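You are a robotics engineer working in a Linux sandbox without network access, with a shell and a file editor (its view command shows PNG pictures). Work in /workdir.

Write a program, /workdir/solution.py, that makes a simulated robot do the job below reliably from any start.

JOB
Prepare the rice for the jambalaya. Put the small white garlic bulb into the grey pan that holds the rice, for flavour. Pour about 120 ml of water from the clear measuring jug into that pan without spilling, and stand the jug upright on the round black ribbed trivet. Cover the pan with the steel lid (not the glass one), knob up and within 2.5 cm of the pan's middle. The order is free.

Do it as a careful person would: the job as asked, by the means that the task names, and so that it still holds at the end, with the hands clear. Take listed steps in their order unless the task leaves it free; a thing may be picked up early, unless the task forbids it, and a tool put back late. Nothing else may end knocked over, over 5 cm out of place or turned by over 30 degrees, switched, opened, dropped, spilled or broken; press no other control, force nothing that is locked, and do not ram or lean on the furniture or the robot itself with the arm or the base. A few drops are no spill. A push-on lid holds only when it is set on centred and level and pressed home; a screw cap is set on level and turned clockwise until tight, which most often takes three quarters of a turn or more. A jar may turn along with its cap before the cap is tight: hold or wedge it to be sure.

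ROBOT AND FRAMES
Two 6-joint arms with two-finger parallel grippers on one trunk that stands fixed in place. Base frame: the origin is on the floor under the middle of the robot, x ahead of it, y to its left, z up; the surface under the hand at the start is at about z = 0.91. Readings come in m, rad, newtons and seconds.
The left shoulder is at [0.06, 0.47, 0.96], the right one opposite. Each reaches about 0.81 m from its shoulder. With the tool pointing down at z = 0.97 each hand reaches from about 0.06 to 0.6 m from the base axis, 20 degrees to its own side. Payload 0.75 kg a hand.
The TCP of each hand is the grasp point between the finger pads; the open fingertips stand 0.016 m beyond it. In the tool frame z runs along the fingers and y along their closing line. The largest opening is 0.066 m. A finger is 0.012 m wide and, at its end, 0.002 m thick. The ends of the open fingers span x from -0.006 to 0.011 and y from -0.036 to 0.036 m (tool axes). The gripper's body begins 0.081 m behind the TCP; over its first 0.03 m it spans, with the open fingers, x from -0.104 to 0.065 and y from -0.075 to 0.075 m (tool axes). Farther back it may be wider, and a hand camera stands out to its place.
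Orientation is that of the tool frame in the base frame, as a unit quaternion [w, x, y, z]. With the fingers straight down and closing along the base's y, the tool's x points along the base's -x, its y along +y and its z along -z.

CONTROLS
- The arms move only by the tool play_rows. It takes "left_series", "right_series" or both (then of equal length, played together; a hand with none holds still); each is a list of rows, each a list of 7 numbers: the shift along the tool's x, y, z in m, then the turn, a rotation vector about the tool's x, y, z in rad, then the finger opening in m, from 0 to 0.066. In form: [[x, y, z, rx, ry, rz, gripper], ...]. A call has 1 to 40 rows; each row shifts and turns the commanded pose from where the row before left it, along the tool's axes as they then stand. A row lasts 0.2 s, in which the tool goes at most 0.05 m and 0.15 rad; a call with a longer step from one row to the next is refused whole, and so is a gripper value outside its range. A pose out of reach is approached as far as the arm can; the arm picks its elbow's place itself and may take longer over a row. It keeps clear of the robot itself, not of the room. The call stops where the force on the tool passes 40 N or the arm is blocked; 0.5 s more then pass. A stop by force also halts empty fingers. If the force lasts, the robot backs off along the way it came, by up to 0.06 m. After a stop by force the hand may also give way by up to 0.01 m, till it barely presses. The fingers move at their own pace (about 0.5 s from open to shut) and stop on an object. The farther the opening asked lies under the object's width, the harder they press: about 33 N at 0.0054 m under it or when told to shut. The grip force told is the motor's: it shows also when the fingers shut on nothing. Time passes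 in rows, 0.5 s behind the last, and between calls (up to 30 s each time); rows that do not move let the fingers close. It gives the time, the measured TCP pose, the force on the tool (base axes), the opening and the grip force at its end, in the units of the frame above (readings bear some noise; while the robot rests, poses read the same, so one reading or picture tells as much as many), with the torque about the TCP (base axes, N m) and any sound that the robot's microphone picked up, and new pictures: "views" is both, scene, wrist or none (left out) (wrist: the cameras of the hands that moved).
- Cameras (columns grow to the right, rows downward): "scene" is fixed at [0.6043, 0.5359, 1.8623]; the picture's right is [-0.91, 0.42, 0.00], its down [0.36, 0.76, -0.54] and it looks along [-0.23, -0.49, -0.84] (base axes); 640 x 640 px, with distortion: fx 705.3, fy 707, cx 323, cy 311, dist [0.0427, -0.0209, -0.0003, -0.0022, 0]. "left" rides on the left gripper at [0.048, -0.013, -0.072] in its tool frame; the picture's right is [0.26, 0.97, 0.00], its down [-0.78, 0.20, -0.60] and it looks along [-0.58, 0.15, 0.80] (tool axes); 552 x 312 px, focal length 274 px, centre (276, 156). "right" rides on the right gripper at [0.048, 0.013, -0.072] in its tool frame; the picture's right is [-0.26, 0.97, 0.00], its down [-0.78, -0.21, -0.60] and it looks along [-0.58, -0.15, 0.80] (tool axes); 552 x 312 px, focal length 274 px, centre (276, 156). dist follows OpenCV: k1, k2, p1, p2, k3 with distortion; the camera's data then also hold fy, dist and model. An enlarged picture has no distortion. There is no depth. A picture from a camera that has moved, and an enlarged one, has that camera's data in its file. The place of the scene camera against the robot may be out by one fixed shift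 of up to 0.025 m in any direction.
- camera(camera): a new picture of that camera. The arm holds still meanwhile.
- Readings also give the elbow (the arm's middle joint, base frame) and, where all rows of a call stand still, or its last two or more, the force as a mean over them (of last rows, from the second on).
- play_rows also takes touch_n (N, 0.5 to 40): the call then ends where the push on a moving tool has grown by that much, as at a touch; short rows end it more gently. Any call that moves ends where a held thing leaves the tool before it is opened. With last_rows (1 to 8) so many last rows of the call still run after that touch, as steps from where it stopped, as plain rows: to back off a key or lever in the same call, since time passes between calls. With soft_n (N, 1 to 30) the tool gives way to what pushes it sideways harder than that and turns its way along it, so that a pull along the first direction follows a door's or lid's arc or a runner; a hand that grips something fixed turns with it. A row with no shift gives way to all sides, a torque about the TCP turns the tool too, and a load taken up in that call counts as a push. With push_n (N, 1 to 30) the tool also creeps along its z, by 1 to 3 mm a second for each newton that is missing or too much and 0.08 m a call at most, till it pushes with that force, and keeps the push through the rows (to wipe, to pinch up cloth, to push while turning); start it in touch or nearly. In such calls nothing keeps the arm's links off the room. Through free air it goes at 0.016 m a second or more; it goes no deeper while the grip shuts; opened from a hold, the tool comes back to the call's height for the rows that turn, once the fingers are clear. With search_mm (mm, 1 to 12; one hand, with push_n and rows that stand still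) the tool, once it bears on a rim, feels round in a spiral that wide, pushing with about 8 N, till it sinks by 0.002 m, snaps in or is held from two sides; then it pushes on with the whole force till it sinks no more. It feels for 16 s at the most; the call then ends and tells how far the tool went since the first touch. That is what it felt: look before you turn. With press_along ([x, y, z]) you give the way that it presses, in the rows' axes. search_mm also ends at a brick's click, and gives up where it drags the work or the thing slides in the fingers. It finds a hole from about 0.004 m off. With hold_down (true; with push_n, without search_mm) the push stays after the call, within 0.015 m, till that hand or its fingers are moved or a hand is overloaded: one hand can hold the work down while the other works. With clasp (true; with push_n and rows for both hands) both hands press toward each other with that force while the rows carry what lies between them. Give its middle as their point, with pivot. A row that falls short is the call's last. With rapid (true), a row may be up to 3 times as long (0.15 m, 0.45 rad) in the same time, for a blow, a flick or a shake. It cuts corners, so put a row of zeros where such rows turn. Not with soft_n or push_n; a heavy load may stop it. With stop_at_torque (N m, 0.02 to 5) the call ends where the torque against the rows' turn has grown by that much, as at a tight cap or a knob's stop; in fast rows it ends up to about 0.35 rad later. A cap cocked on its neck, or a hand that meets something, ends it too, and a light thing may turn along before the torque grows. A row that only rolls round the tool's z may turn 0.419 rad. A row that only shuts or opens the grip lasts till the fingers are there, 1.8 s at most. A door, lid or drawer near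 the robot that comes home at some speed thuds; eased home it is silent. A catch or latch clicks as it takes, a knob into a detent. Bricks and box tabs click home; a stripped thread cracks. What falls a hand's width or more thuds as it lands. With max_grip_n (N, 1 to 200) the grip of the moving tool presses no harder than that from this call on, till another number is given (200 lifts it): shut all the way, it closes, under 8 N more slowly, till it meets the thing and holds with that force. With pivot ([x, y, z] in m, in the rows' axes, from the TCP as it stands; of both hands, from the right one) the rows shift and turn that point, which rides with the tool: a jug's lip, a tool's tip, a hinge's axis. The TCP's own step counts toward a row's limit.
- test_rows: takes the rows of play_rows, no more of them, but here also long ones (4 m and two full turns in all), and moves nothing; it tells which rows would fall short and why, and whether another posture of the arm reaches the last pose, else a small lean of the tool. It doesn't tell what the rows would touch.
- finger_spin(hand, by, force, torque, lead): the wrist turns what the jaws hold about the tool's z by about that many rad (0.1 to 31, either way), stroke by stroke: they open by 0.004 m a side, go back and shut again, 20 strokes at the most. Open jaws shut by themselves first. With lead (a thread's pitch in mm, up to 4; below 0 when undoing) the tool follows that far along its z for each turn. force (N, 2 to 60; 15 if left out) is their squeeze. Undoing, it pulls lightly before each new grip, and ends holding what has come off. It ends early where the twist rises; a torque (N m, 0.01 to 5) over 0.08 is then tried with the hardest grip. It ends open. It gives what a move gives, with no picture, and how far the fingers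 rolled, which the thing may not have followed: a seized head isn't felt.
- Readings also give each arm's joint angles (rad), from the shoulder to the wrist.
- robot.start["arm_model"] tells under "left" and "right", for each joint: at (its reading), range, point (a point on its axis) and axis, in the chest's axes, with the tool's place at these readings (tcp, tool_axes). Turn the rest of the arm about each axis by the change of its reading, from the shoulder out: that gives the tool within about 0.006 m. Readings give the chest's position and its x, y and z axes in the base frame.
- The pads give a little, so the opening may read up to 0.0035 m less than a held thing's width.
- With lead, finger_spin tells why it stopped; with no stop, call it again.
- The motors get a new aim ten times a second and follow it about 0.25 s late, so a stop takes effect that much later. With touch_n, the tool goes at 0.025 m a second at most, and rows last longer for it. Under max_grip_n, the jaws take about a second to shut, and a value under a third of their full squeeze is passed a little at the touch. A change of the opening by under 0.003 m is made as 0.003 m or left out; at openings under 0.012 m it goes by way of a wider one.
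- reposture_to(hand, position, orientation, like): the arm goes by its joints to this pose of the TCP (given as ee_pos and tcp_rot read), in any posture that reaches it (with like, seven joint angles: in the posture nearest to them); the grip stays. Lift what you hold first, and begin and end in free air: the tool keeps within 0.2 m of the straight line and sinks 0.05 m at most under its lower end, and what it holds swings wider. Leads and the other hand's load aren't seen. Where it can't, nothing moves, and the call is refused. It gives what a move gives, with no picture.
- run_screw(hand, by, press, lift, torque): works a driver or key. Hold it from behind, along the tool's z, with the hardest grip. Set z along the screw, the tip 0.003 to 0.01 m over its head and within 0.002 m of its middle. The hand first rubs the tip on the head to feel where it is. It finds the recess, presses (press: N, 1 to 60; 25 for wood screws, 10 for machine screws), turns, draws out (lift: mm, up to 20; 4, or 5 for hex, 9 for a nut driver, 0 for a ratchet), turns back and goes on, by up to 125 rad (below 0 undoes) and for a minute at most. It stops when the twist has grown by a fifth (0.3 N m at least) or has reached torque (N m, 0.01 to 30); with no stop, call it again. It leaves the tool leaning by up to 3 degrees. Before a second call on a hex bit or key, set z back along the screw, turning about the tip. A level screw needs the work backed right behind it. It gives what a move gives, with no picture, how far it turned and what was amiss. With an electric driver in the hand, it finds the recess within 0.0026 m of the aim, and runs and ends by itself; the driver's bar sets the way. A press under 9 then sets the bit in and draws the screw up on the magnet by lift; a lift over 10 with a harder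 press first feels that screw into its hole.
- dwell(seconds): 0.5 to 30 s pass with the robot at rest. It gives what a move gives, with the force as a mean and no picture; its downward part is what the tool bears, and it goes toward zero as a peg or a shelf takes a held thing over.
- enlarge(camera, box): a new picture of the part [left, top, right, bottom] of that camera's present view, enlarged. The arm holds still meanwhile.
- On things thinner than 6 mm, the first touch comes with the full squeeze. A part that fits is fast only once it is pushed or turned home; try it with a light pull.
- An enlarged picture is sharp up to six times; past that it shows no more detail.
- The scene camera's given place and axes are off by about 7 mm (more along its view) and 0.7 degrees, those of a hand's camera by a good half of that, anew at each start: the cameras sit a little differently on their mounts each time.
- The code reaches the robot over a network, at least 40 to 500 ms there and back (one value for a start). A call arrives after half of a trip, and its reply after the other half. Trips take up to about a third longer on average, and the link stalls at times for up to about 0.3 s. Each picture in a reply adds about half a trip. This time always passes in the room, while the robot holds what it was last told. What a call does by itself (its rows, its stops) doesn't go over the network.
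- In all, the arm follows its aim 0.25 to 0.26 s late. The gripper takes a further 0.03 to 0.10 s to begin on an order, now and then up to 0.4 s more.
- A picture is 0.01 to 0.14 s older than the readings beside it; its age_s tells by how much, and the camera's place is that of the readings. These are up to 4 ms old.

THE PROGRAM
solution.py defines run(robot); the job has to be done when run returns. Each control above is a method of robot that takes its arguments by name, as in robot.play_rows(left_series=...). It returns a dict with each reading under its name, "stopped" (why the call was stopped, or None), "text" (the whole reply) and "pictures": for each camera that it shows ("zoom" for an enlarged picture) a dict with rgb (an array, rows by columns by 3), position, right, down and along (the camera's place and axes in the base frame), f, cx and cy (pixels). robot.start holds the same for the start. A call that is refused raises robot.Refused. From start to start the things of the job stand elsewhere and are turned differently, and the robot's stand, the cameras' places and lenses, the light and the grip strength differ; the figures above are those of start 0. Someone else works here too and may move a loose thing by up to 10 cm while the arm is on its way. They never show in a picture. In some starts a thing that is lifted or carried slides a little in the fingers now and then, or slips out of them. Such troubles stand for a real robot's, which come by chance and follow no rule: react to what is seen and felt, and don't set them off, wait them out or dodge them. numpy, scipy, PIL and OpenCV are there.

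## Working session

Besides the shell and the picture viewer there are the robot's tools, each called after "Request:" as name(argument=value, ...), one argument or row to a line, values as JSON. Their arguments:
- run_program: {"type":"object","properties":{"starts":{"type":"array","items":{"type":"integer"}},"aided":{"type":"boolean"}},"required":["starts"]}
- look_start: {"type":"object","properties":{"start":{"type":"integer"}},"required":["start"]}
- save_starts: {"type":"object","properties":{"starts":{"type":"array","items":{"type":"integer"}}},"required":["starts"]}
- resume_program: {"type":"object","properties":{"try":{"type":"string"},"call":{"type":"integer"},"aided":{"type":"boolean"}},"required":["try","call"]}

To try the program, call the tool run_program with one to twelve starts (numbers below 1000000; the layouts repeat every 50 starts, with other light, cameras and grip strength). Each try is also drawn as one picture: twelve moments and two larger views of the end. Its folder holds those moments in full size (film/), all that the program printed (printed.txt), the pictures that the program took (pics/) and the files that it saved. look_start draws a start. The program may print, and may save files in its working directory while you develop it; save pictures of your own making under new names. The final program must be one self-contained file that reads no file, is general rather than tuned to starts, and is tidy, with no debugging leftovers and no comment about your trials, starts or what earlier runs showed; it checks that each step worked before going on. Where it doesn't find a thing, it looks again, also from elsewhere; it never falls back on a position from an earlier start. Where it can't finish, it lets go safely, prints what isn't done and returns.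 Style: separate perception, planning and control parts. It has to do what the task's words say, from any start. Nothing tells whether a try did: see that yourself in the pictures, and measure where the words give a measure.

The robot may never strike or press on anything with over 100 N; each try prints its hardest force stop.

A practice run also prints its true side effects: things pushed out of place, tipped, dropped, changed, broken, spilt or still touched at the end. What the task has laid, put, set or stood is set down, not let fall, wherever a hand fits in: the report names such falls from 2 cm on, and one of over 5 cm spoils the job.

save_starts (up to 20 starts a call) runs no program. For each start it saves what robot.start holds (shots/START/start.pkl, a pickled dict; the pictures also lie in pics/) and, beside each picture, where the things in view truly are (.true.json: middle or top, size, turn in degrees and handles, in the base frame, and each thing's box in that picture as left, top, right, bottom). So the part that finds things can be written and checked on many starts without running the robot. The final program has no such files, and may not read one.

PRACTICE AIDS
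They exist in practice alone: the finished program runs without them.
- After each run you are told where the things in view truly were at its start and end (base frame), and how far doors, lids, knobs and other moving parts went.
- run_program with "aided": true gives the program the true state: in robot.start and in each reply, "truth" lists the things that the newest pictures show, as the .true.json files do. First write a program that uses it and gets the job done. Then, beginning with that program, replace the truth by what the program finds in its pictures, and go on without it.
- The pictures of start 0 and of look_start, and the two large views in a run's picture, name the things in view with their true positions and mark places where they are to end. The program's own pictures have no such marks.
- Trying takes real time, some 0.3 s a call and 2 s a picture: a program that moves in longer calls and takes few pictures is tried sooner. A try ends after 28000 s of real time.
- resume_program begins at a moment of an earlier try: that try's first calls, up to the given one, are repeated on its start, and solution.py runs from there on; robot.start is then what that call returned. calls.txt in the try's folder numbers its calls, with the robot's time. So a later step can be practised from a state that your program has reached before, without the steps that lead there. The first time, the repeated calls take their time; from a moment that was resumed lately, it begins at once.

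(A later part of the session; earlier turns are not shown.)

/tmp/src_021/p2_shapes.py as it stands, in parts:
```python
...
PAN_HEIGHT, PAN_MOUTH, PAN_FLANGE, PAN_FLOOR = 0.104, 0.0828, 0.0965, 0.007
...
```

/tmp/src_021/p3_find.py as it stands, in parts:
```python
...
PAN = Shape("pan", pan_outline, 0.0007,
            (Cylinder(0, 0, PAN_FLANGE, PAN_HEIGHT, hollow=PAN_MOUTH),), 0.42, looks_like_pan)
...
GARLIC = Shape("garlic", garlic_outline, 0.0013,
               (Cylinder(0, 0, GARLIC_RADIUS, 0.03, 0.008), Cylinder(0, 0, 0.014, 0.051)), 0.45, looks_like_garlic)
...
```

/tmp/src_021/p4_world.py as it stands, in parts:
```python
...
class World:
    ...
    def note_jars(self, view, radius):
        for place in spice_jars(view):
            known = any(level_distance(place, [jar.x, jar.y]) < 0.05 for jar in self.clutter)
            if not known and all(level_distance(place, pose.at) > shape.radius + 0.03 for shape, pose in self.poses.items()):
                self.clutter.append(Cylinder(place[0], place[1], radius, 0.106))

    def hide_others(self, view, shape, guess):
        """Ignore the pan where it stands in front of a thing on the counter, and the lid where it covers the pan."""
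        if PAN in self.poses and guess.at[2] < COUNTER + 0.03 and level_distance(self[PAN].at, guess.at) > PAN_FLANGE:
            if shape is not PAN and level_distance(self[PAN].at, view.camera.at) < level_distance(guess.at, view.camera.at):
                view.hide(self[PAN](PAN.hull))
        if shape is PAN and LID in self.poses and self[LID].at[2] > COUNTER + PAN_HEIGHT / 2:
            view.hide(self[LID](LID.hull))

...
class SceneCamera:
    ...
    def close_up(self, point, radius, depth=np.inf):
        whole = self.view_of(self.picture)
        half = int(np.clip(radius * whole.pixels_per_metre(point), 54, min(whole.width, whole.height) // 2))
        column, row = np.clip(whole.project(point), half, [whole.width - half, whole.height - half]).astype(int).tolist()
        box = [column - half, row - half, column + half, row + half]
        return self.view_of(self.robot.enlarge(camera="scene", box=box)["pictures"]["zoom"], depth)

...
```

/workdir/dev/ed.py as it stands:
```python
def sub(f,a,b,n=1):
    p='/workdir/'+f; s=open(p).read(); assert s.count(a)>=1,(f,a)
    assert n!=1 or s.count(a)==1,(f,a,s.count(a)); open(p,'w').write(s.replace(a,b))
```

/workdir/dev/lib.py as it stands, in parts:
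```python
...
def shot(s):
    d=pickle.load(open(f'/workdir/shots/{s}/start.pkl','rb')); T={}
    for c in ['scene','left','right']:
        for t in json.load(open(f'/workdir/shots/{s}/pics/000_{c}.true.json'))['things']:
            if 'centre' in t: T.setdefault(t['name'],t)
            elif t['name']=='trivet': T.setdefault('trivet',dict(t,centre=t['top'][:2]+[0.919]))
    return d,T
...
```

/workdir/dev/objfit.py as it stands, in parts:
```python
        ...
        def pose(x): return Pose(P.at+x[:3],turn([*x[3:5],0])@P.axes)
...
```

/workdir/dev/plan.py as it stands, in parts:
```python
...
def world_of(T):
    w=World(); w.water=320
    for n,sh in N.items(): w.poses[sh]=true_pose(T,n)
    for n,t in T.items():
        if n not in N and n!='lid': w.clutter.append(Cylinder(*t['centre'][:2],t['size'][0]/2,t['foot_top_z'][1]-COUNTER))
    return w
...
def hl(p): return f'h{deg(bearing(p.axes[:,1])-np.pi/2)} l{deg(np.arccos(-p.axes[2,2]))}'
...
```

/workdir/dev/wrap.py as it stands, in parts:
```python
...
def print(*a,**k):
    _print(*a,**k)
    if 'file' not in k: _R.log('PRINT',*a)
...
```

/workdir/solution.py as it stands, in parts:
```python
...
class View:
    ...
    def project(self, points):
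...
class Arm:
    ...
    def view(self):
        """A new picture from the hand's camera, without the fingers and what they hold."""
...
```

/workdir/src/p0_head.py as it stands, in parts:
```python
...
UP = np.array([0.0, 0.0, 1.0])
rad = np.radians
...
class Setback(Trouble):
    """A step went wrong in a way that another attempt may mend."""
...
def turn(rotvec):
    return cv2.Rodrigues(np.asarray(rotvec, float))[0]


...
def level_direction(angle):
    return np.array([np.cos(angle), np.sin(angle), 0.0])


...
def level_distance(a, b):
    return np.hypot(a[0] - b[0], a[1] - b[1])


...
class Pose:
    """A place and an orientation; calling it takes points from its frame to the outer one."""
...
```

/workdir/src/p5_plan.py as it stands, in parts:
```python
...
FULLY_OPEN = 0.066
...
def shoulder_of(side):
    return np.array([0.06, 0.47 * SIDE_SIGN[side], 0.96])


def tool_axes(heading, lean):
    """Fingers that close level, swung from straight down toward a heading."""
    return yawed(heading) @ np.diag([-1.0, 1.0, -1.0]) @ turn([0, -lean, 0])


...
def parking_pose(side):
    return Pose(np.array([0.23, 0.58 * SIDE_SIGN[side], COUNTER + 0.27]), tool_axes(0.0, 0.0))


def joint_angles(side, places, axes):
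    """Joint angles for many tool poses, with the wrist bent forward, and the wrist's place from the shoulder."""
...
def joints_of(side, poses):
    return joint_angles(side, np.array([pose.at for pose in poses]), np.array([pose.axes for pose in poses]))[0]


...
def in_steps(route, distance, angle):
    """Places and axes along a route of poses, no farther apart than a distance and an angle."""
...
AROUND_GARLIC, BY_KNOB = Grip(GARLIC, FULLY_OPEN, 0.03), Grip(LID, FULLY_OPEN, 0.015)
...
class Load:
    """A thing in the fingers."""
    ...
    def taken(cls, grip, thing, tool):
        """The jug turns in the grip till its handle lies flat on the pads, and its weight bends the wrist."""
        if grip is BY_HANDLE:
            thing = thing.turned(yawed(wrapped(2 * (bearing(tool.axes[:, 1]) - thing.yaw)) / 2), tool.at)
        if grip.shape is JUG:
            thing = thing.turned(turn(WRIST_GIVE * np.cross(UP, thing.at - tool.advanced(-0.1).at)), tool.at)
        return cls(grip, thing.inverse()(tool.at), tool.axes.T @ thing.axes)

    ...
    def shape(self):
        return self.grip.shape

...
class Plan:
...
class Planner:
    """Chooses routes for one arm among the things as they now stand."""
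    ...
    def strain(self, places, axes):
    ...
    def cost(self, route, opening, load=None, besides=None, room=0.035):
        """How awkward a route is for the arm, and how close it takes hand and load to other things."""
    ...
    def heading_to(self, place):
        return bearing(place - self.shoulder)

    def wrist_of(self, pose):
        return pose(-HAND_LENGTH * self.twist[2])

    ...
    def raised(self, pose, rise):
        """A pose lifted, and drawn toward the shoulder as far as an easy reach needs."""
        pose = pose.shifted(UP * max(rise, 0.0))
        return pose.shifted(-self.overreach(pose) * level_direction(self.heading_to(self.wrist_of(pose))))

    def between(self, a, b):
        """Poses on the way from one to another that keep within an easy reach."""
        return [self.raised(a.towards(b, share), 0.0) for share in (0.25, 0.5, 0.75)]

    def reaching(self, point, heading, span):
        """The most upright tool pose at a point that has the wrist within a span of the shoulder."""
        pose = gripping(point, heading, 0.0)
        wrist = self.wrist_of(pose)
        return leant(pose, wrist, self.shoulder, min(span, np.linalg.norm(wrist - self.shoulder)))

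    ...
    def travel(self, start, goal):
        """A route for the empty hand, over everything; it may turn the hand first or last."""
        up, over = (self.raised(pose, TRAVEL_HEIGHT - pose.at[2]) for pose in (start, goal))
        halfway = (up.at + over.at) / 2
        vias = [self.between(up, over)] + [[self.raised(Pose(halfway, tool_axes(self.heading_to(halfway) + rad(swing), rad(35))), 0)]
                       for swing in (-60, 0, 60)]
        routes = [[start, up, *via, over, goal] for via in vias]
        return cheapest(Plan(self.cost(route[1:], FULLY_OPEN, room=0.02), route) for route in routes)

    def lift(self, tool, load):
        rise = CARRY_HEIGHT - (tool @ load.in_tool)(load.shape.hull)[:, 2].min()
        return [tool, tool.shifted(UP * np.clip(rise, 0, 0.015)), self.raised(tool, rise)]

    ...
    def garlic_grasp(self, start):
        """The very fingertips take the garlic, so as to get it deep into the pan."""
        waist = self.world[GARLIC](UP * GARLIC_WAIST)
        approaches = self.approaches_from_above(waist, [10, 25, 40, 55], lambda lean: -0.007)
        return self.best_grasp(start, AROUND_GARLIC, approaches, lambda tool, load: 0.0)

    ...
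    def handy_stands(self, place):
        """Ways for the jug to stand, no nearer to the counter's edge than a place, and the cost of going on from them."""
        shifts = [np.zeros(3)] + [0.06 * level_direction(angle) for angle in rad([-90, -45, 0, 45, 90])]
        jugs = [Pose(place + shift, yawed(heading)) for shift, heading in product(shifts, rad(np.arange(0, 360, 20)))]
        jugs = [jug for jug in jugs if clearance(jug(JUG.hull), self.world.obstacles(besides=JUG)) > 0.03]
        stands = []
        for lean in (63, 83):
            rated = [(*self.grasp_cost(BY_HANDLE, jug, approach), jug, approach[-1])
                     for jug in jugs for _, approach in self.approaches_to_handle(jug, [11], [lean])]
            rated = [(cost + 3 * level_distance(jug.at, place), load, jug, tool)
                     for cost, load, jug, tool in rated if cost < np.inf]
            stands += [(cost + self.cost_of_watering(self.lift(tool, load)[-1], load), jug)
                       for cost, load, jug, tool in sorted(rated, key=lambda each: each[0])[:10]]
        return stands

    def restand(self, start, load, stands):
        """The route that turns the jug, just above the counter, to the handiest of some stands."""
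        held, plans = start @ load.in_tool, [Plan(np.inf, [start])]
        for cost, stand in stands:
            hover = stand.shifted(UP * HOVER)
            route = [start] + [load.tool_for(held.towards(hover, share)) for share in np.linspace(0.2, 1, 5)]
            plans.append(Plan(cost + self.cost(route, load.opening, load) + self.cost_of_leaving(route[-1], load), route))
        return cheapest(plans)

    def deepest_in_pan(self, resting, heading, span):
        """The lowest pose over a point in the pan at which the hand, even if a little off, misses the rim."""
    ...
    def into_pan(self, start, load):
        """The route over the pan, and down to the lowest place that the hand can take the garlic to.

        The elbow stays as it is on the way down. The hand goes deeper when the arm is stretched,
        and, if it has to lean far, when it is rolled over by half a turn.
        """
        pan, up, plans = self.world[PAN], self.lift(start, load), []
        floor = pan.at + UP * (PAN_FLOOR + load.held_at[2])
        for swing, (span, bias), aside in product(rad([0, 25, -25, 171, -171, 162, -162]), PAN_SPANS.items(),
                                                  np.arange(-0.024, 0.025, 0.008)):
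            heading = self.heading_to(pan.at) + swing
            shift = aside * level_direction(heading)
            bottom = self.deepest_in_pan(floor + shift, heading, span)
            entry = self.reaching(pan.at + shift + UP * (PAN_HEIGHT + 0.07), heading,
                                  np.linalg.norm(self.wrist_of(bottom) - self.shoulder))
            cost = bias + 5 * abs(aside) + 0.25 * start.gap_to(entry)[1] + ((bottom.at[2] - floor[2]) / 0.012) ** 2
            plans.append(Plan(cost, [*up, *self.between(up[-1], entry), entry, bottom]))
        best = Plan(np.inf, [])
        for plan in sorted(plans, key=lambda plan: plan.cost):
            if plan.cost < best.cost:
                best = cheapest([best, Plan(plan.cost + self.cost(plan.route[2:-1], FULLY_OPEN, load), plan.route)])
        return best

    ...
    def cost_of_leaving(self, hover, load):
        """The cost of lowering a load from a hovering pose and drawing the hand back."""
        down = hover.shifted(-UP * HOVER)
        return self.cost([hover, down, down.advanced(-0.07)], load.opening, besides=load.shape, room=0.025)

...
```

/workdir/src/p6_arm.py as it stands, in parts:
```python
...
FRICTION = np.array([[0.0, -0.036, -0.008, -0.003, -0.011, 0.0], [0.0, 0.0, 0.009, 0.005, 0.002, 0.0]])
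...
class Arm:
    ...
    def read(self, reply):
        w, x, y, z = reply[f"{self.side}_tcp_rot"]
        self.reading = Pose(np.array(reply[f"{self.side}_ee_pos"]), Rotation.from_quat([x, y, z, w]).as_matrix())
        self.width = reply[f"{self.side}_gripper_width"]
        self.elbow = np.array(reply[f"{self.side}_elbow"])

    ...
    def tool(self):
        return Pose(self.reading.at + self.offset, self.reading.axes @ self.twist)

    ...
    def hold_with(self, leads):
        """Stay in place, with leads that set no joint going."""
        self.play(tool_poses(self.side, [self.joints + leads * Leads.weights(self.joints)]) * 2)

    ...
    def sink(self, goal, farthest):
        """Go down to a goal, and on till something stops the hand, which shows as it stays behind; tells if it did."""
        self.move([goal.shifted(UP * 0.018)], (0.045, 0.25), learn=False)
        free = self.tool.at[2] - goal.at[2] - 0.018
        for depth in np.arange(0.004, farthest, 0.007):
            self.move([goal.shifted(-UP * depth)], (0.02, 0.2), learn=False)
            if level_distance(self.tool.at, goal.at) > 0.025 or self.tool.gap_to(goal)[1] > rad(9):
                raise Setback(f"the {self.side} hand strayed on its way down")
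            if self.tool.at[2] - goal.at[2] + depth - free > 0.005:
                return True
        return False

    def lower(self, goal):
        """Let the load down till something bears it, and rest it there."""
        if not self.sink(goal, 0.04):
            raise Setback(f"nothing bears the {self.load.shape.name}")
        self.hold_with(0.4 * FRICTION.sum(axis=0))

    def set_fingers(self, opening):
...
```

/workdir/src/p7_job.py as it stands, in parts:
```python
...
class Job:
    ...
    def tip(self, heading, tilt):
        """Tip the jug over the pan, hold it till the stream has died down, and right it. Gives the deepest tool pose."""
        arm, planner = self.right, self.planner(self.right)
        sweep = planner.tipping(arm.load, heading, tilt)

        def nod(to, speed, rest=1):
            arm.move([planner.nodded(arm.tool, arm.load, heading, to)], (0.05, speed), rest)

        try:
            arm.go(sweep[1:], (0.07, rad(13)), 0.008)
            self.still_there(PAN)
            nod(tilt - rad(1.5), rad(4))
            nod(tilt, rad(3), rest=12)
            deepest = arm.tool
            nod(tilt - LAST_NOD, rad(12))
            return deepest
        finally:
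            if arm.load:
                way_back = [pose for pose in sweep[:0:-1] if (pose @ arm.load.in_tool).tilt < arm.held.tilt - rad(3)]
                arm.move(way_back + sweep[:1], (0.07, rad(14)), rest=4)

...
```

```bash
cd /workdir; cat > /tmp/t122.py <<'EOF'
import sys; sys.argv=['x']
exec(open('/workdir/dev/plan.py').read())
d,T=shot(22); w=world_of(T); eye=np.array(d['pictures']['scene']['position'])
for tw in ([0,0,0],[-0.4,1.3,0.6],[0,0,2],[0,0,-2],[0,3,0],[0,-3,0]):
    L=Planner('left',np.array([0.003,0.005,-0.002]),turn(rad(tw)),w,eye)
    p=L.garlic_grasp(parking_pose('left')); g=p.route[-1]; ld=Load.taken(AROUND_GARLIC,w[GARLIC],g)
    q=L.into_pan(g,ld); b=q.route[-1]
    print(tw,hl(g),f'{q.cost:.2f}',hl(b),b.at,joints_of('left',[Pose(b.at-L.offset,b.axes@L.twist.T)]).round(2))
    pan,up=w[PAN],L.lift(g,ld); floor = pan.at + UP * (PAN_FLOOR + ld.held_at[2])
    for swing in rad([171,-171,162,-162,153,-153]):
        heading=L.heading_to(pan.at)+swing; best=None
        for aside in np.arange(-0.024, 0.025, 0.008):
            shift = aside * level_direction(heading)
            bottom = L.deepest_in_pan(floor + shift, heading, 0.597)
            if best is None or bottom.at[2]<best[0].at[2]: best=(bottom,shift)
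        bottom,shift=best
        entry = L.reaching(pan.at + shift + UP * (PAN_HEIGHT + 0.07), heading,np.linalg.norm(L.wrist_of(bottom) - L.shoulder))
        route=[*up, *L.between(up[-1], entry), entry, bottom]
        pl,ax=in_steps(route[2:-1],0.025,0.12); J,W=joint_angles('left',pl-L.offset,ax@L.twist.T)
        print('   ',round(np.degrees(swing)),f'z {bottom.at[2]:.3f} cost {L.cost(route[2:-1],FULLY_OPEN,ld):.2f} strain {L.strain(pl,ax):.2f} maxjump {np.abs(np.diff(J,axis=0)).max():.2f} spin {J[:,5].min():.2f} {J[:,5].max():.2f} pitch {J[:,4].min():.2f} span {np.linalg.norm(W,axis=1).max():.3f}')
EOF
python3 /tmp/t122.py
```

```text
[0, 0, 0] h-41 l10 7.95 h-238 l38 [ 0.5176 -0.0522  0.9664] [[0.83 0.92 0.54 0.14 1.02 2.92]]
    171 z 0.966 cost 2.49 strain 2.49 maxjump 0.18 spin 0.00 2.90 pitch 0.92 span 0.597
    -171 z 0.966 cost 2.50 strain 2.50 maxjump 0.16 spin -2.90 0.00 pitch 0.88 span 0.597
    162 z 0.972 cost 1.56 strain 1.56 maxjump 0.17 spin 0.00 2.64 pitch 0.91 span 0.597
    -162 z 0.972 cost 1.56 strain 1.56 maxjump 0.17 spin -2.64 0.00 pitch 0.90 span 0.597
    153 z 0.975 cost 1.55 strain 1.55 maxjump 0.15 spin 0.00 2.38 pitch 0.93 span 0.597
    -153 z 0.975 cost 1.56 strain 1.56 maxjump 0.15 spin -2.38 0.00 pitch 0.93 span 0.597
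[-0.4, 1.3, 0.6] h-41 l10 9.21 h-247 l44 [ 0.52   -0.06    0.9724] [[0.79 0.93 0.54 0.3  0.97 2.7 ]]
    171 z 0.972 cost inf strain inf maxjump 0.16 spin 0.01 2.91 pitch 0.86 span 0.597
    -171 z 0.972 cost 2.32 strain 2.32 maxjump 0.17 spin -2.87 0.01 pitch 0.84 span 0.597
    162 z 0.972 cost 1.50 strain 1.50 maxjump 0.17 spin 0.01 2.66 pitch 0.90 span 0.597
    -162 z 0.975 cost 1.64 strain 1.63 maxjump 0.17 spin -2.60 0.01 pitch 0.86 span 0.597
    153 z 0.978 cost 1.46 strain 1.45 maxjump 0.15 spin 0.01 2.39 pitch 0.92 span 0.596
    -153 z 0.978 cost 1.67 strain 1.66 maxjump 0.15 spin -2.37 0.01 pitch 0.94 span 0.598
[0, 0, 2] h-41 l10 7.77 h-220 l38 [ 0.5188 -0.0512  0.9664] [[ 0.89  0.92  0.54 -0.14  1.02 -2.88]]
    171 z 0.966 cost inf strain inf maxjump 0.18 spin 0.03 2.94 pitch 0.92 span 0.597
    -171 z 0.966 cost 2.25 strain 2.25 maxjump 0.16 spin -2.87 0.03 pitch 0.88 span 0.597
    162 z 0.972 cost 1.56 strain 1.56 maxjump 0.17 spin 0.03 2.68 pitch 0.91 span 0.597
    -162 z 0.972 cost 1.56 strain 1.56 maxjump 0.17 spin -2.61 0.03 pitch 0.90 span 0.597
    153 z 0.975 cost 1.55 strain 1.55 maxjump 0.15 spin 0.03 2.42 pitch 0.93 span 0.597
    -153 z 0.975 cost 1.56 strain 1.56 maxjump 0.15 spin -2.35 0.03 pitch 0.93 span 0.597
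[0, 0, -2] h-41 l10 7.70 h-238 l38 [ 0.5176 -0.0522  0.9664] [[0.83 0.92 0.54 0.14 1.02 2.88]]
    171 z 0.966 cost 2.24 strain 2.24 maxjump 0.18 spin -0.03 2.87 pitch 0.92 span 0.597
    -171 z 0.966 cost inf strain inf maxjump 0.16 spin -2.94 -0.03 pitch 0.88 span 0.597
    162 z 0.972 cost 1.56 strain 1.56 maxjump 0.17 spin -0.03 2.61 pitch 0.91 span 0.597
    -162 z 0.972 cost 1.56 strain 1.56 maxjump 0.17 spin -2.68 -0.03 pitch 0.90 span 0.597
    153 z 0.975 cost 1.55 strain 1.55 maxjump 0.15 spin -0.03 2.35 pitch 0.93 span 0.597
    -153 z 0.975 cost 1.56 strain 1.56 maxjump 0.15 spin -2.42 -0.03 pitch 0.93 span 0.597
[0, 3, 0] h-41 l10 9.99 h-49 l31 [ 0.5065 -0.0382  0.9754] [[0.86 0.89 0.54 0.   1.13 0.  ]]
    171 z 0.975 cost 2.35 strain 2.35 maxjump 0.17 spin 0.00 2.88 pitch 0.81 span 0.597
    -171 z 0.975 cost 2.35 strain 2.35 maxjump 0.18 spin -2.88 0.00 pitch 0.78 span 0.597
    162 z 0.975 cost 1.55 strain 1.55 maxjump 0.17 spin 0.00 2.64 pitch 0.91 span 0.597
    -162 z 0.975 cost 1.56 strain 1.56 maxjump 0.16 spin -2.64 0.00 pitch 0.89 span 0.597
    153 z 0.981 cost 1.61 strain 1.55 maxjump 0.15 spin 0.00 2.38 pitch 0.93 span 0.597
    -153 z 0.981 cost 1.62 strain 1.55 maxjump 0.15 spin -2.38 0.00 pitch 0.93 span 0.597
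[0, -3, 0] h-41 l10 6.04 h-247 l37 [ 0.5169 -0.0526  0.9634] [[0.79 0.94 0.54 0.28 1.02 2.69]]
    171 z 0.963 cost 2.43 strain 2.43 maxjump 0.19 spin 0.00 2.89 pitch 0.87 span 0.597
    -171 z 0.963 cost 2.43 strain 2.43 maxjump 0.17 spin -2.89 0.00 pitch 0.84 span 0.597
    162 z 0.963 cost 1.55 strain 1.55 maxjump 0.17 spin 0.00 2.66 pitch 0.96 span 0.597
    -162 z 0.963 cost 1.56 strain 1.56 maxjump 0.16 spin -2.66 0.00 pitch 0.95 span 0.597
    153 z 0.972 cost 1.55 strain 1.55 maxjump 0.15 spin 0.00 2.38 pitch 0.93 span 0.597
    -153 z 0.972 cost 1.56 strain 1.56 maxjump 0.17 spin -2.38 0.00 pitch 0.93 span 0.597
```

```bash
cd /workdir; cat > /tmp/t.py <<'EOF'
import sys; sys.argv=['x']
exec(open('/workdir/dev/plan.py').read())
rows=[]
for s in range(50):
    d,T=shot(s); w=world_of(T); P=w[PAN].at; G=w[GARLIC].at
    rows.append((level_distance(P,shoulder_of('left')),level_distance(P,shoulder_of('right')),s,P[:2].round(2),G[:2].round(2),level_distance(G,shoulder_of('right'))))
for r in sorted(rows,key=lambda r:-r[0])[:26]: print(f'{r[2]:2d} L {r[0]:.3f} R {r[1]:.3f} pan {r[3]} garlic {r[4]} gR {r[5]:.2f}')
EOF
python3 /tmp/t.py; python3 dev/plan.py g 0 50 | awk '{print $1,$(NF-16),$(NF-15),$(NF-14),$(NF-13),$(NF-12),$0}' | grep -o '^[0-9]*:\|fall [-0-9]*\| d [0-9.]*' | paste - - - | sort -k5 -n -r | head -26
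```

```text
27 L 0.707 R 0.724 pan [0.6  0.01] garlic [0.47 0.26] gR 0.84
12 L 0.704 R 0.661 pan [ 0.55 -0.03] garlic [0.4  0.07] gR 0.64
17 L 0.695 R 0.658 pan [ 0.55 -0.03] garlic [0.39 0.26] gR 0.80
22 L 0.689 R 0.621 pan [ 0.52 -0.05] garlic [0.35 0.23] gR 0.76
11 L 0.686 R 0.652 pan [ 0.54 -0.02] garlic [0.48 0.16] gR 0.76
26 L 0.684 R 0.528 pan [ 0.44 -0.1 ] garlic [0.36 0.21] gR 0.75
44 L 0.684 R 0.677 pan [ 0.55 -0.  ] garlic [0.34 0.25] gR 0.77
13 L 0.682 R 0.620 pan [ 0.51 -0.04] garlic [0.37 0.21] gR 0.75
31 L 0.679 R 0.598 pan [ 0.49 -0.06] garlic [0.4  0.25] gR 0.80
34 L 0.672 R 0.675 pan [0.54 0.  ] garlic [0.47 0.2 ] gR 0.79
 0 L 0.670 R 0.637 pan [ 0.51 -0.02] garlic [0.42 0.23] gR 0.79
16 L 0.659 R 0.630 pan [ 0.5  -0.02] garlic [0.44 0.18] gR 0.75
49 L 0.657 R 0.674 pan [0.53 0.01] garlic [0.41 0.2 ] gR 0.76
10 L 0.653 R 0.665 pan [0.52 0.01] garlic [0.43 0.29] gR 0.84
36 L 0.645 R 0.592 pan [ 0.46 -0.04] garlic [0.46 0.18] gR 0.76
48 L 0.642 R 0.712 pan [0.55 0.05] garlic [0.4  0.31] gR 0.86
20 L 0.640 R 0.621 pan [ 0.48 -0.01] garlic [0.4  0.32] gR 0.86
40 L 0.636 R 0.591 pan [ 0.45 -0.03] garlic [0.44 0.12] gR 0.71
29 L 0.631 R 0.660 pan [0.5  0.02] garlic [0.35 0.09] gR 0.63
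19 L 0.622 R 0.613 pan [ 0.46 -0.01] garlic [0.39 0.2 ] gR 0.75
 2 L 0.622 R 0.679 pan [0.51 0.04] garlic [0.31 0.25] gR 0.76
47 L 0.617 R 0.542 pan [ 0.4  -0.05] garlic [0.36 0.27] gR 0.80
18 L 0.615 R 0.703 pan [0.52 0.06] garlic [0.38 0.32] gR 0.85
 1 L 0.609 R 0.636 pan [0.47 0.02] garlic [0.38 0.27] gR 0.81
24 L 0.607 R 0.561 pan [ 0.41 -0.03] garlic [0.39 0.19] gR 0.74
46 L 0.604 R 0.572 pan [ 0.41 -0.02] garlic [0.34 0.18] gR 0.71
fall 7	 d 0.617	48:
fall 27	 d 0.684	45:
fall 11	 d 0.645	37:
 d 0.686	12:	fall 37
 d 0.684	27:	fall 37
fall -1	 d 0.603	34:
fall 23	 d 0.679	32:
fall 37	 d 0.707	28:
26:	fall 27	fall 27
11:	fall 27	fall 27
 d 0.561	22:	fall 27
 d 0.552	44:	fall 27
fall -1	 d 0.607	25:
24:	fall -1	 d 24
13:	fall 24	fall 24
0:	fall 24	fall 24
fall 27	 d 0.689	23:
 d 0.600	31:	fall 23
fall 10	 d 0.622	20:
 d 0.586	16:	fall 20
fall 20	 d 0.659	17:
 d 0.584	40:	fall 14
 d 0.592	36:	fall 11
fall -1	 d 0.545	10:
49:	fall 10	fall 10
 d 0.615	19:	fall 10
```

```bash
cd /workdir; cat dev/ed.py; python3 - <<'EOF'
import sys; sys.path.insert(0,'dev')
from ed import sub
sub('src/p5_plan.py',"((bottom.at[2] - floor[2]) / 0.012) ** 2","((bottom.at[2] - floor[2]) / 0.012) ** 3")
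sub('src/p6_arm.py','''        """Go down to a goal, and on till something stops the hand, which shows as it stays behind; tells if it did."""''','''        """Go down to a goal, and on till the hand stays behind; then rest on what stops it. Tells if anything did."""''')
sub('src/p6_arm.py','''            if self.tool.at[2] - goal.at[2] + depth - free > 0.005:
                return True''','''            if self.tool.at[2] - goal.at[2] + depth - free > 0.005:
                self.hold_with(0.4 * FRICTION.sum(axis=0))
                return True''')
sub('src/p6_arm.py','''        """Let the load down till something bears it, and rest it there."""
        if not self.sink(goal, 0.04):
            raise Setback(f"nothing bears the {self.load.shape.name}")
        self.hold_with(0.4 * FRICTION.sum(axis=0))
''','''        if not self.sink(goal, 0.04):
            raise Setback(f"nothing bears the {self.load.shape.name}")
''')
EOF
awk 'length>120{print FILENAME":"FNR": "length}' src/p*.py; cat src/p0_head.py
```

```text
def sub(f,a,b,n=1):
    p='/workdir/'+f; s=open(p).read(); assert s.count(a)>=1,(f,a)
    assert n!=1 or s.count(a)==1,(f,a,s.count(a)); open(p,'w').write(s.replace(a,b))
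src/p4_world.py:45: 125
src/p4_world.py:51: 124
src/p4_world.py:99: 121
src/p5_plan.py:319: 133
src/p5_plan.py:419: 122
src/p5_plan.py:439: 122
src/p7_job.py:287: 121
"""Prepare the rice: water and garlic into the pan, jug onto the trivet, steel lid on the pan.

The file has four parts: perception (outline models fitted to pictures), planning (arm
kinematics and choice of poses), control (motion of one arm) and the job itself.
Lengths are in metres, angles in radians and volumes in millilitres.
"""
import re
from contextlib import contextmanager
from dataclasses import dataclass
from functools import cached_property, lru_cache
from itertools import product

import cv2
import numpy as np
from scipy.spatial.transform import Rotation

COUNTER = 0.91
UP = np.array([0.0, 0.0, 1.0])
rad = np.radians


class Trouble(Exception):
    """The job cannot be carried on."""


class Setback(Trouble):
    """A step went wrong in a way that another attempt may mend."""


def unit(vector):
    return np.asarray(vector, float) / np.linalg.norm(vector)


def turn(rotvec):
    return cv2.Rodrigues(np.asarray(rotvec, float))[0]


def rotvec_of(rotation):
    return Rotation.from_matrix(rotation).as_rotvec()


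def yawed(angle):
    return turn(UP * angle)


def level_direction(angle):
    return np.array([np.cos(angle), np.sin(angle), 0.0])


def bearing(vector):
    return np.arctan2(vector[1], vector[0])


def wrapped(angle):
    return (angle + np.pi) % (2 * np.pi) - np.pi


def righting(rotation):
    """The least turn that stands a frame's z upright."""
    axis = np.cross(rotation[:, 2], UP)
    return turn(axis * np.arccos(np.clip(rotation[2, 2], -1, 1)) / max(np.linalg.norm(axis), 1e-9))


def level_distance(a, b):
    return np.hypot(a[0] - b[0], a[1] - b[1])


@dataclass(frozen=True)
class Pose:
    """A place and an orientation; calling it takes points from its frame to the outer one."""
    at: np.ndarray
    axes: np.ndarray

    def __call__(self, points):
        return np.asarray(points) @ self.axes.T + self.at

    def __matmul__(self, other):
        return Pose(self(other.at), self.axes @ other.axes)

    def inverse(self):
        return Pose(-self.axes.T @ self.at, self.axes.T)

    def shifted(self, shift):
        return Pose(self.at + shift, self.axes)

    def advanced(self, distance):
        return self.shifted(self.axes[:, 2] * distance)

    def turned(self, rotation, pivot):
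        return Pose(pivot + rotation @ (self.at - pivot), rotation @ self.axes)

    def towards(self, other, share):
        swing = rotvec_of(other.axes @ self.axes.T)
        return Pose(self.at + share * (other.at - self.at), turn(share * swing) @ self.axes)

    def gap_to(self, other):
        """Distance and angle to another pose."""
        return np.linalg.norm(other.at - self.at), np.linalg.norm(rotvec_of(other.axes @ self.axes.T))

    @property
    def yaw(self):
        return bearing(self.axes[:, 0])

    @property
    def tilt(self):
        return np.arccos(np.clip(self.axes[2, 2], -1, 1))
```

```bash
cd /workdir; python3 - <<'EOF'
import sys; sys.path.insert(0,'dev')
from ed import sub
sub('src/p4_world.py','''            if not known and all(level_distance(place, pose.at) > shape.radius + 0.03 for shape, pose in self.poses.items()):
''','''            apart = all(level_distance(place, pose.at) > shape.radius + 0.03 for shape, pose in self.poses.items())
            if apart and not known:
''')
sub('src/p4_world.py','''            if shape is not PAN and level_distance(self[PAN].at, view.camera.at) < level_distance(guess.at, view.camera.at):
''','''            eye = view.camera.at
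            if shape is not PAN and level_distance(self[PAN].at, eye) < level_distance(guess.at, eye):
''')
sub('src/p4_world.py','''        column, row = np.clip(whole.project(point), half, [whole.width - half, whole.height - half]).astype(int).tolist()
''','''        middle = np.clip(whole.project(point), half, [whole.width - half, whole.height - half])
        column, row = middle.astype(int).tolist()
''')
sub('src/p5_plan.py','''        vias = [self.between(up, over)] + [[self.raised(Pose(halfway, tool_axes(self.heading_to(halfway) + rad(swing), rad(35))), 0)]
                       for swing in (-60, 0, 60)]
''','''        turns = [tool_axes(self.heading_to(halfway) + swing, rad(35)) for swing in rad([-60, 0, 60])]
        vias = [self.between(up, over)] + [[self.raised(Pose(halfway, axes), 0)] for axes in turns]
''')
sub('src/p5_plan.py','''        """Ways for the jug to stand, no nearer to the counter's edge than a place, and the cost of going on from them."""''','''        """Ways for the jug to stand, no nearer to the counter's edge than a place, and the cost of going on."""''')
sub('src/p5_plan.py','''            plans.append(Plan(cost + self.cost(route, load.opening, load) + self.cost_of_leaving(route[-1], load), route))
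''','''            cost += self.cost(route, load.opening, load) + self.cost_of_leaving(route[-1], load)
            plans.append(Plan(cost, route))
''')
sub('src/p7_job.py','''"""Tip the jug over the pan, hold it till the stream has died down, and right it. Gives the deepest tool pose."""''','''"""Tip the jug over the pan, hold it till the stream has died down, and right it; gives the deepest pose."""''')
EOF
awk 'length>120{print FILENAME":"FNR": "length}' src/p*.py; ./build.sh; python3 -m pyflakes solution.py 2>/dev/null; python3 - <<'EOF'
import ast,re
s=open('/workdir/solution.py').read(); t=ast.parse(s)
names=set()
for n in ast.walk(t):
    if isinstance(n,(ast.FunctionDef,ast.ClassDef)): names.add(n.name)
for n in t.body:
    if isinstance(n,ast.Assign):
        for m in ast.walk(n.targets[0]):
            if isinstance(m,ast.Name): names.add(m.id)
for n in sorted(names):
    if len(re.findall(r'\b'+n+r'\b',s))<2: print('unused',n)
EOF
./build.sh dev
```

```text
unused __call__
unused __getitem__
unused __matmul__
unused run
```

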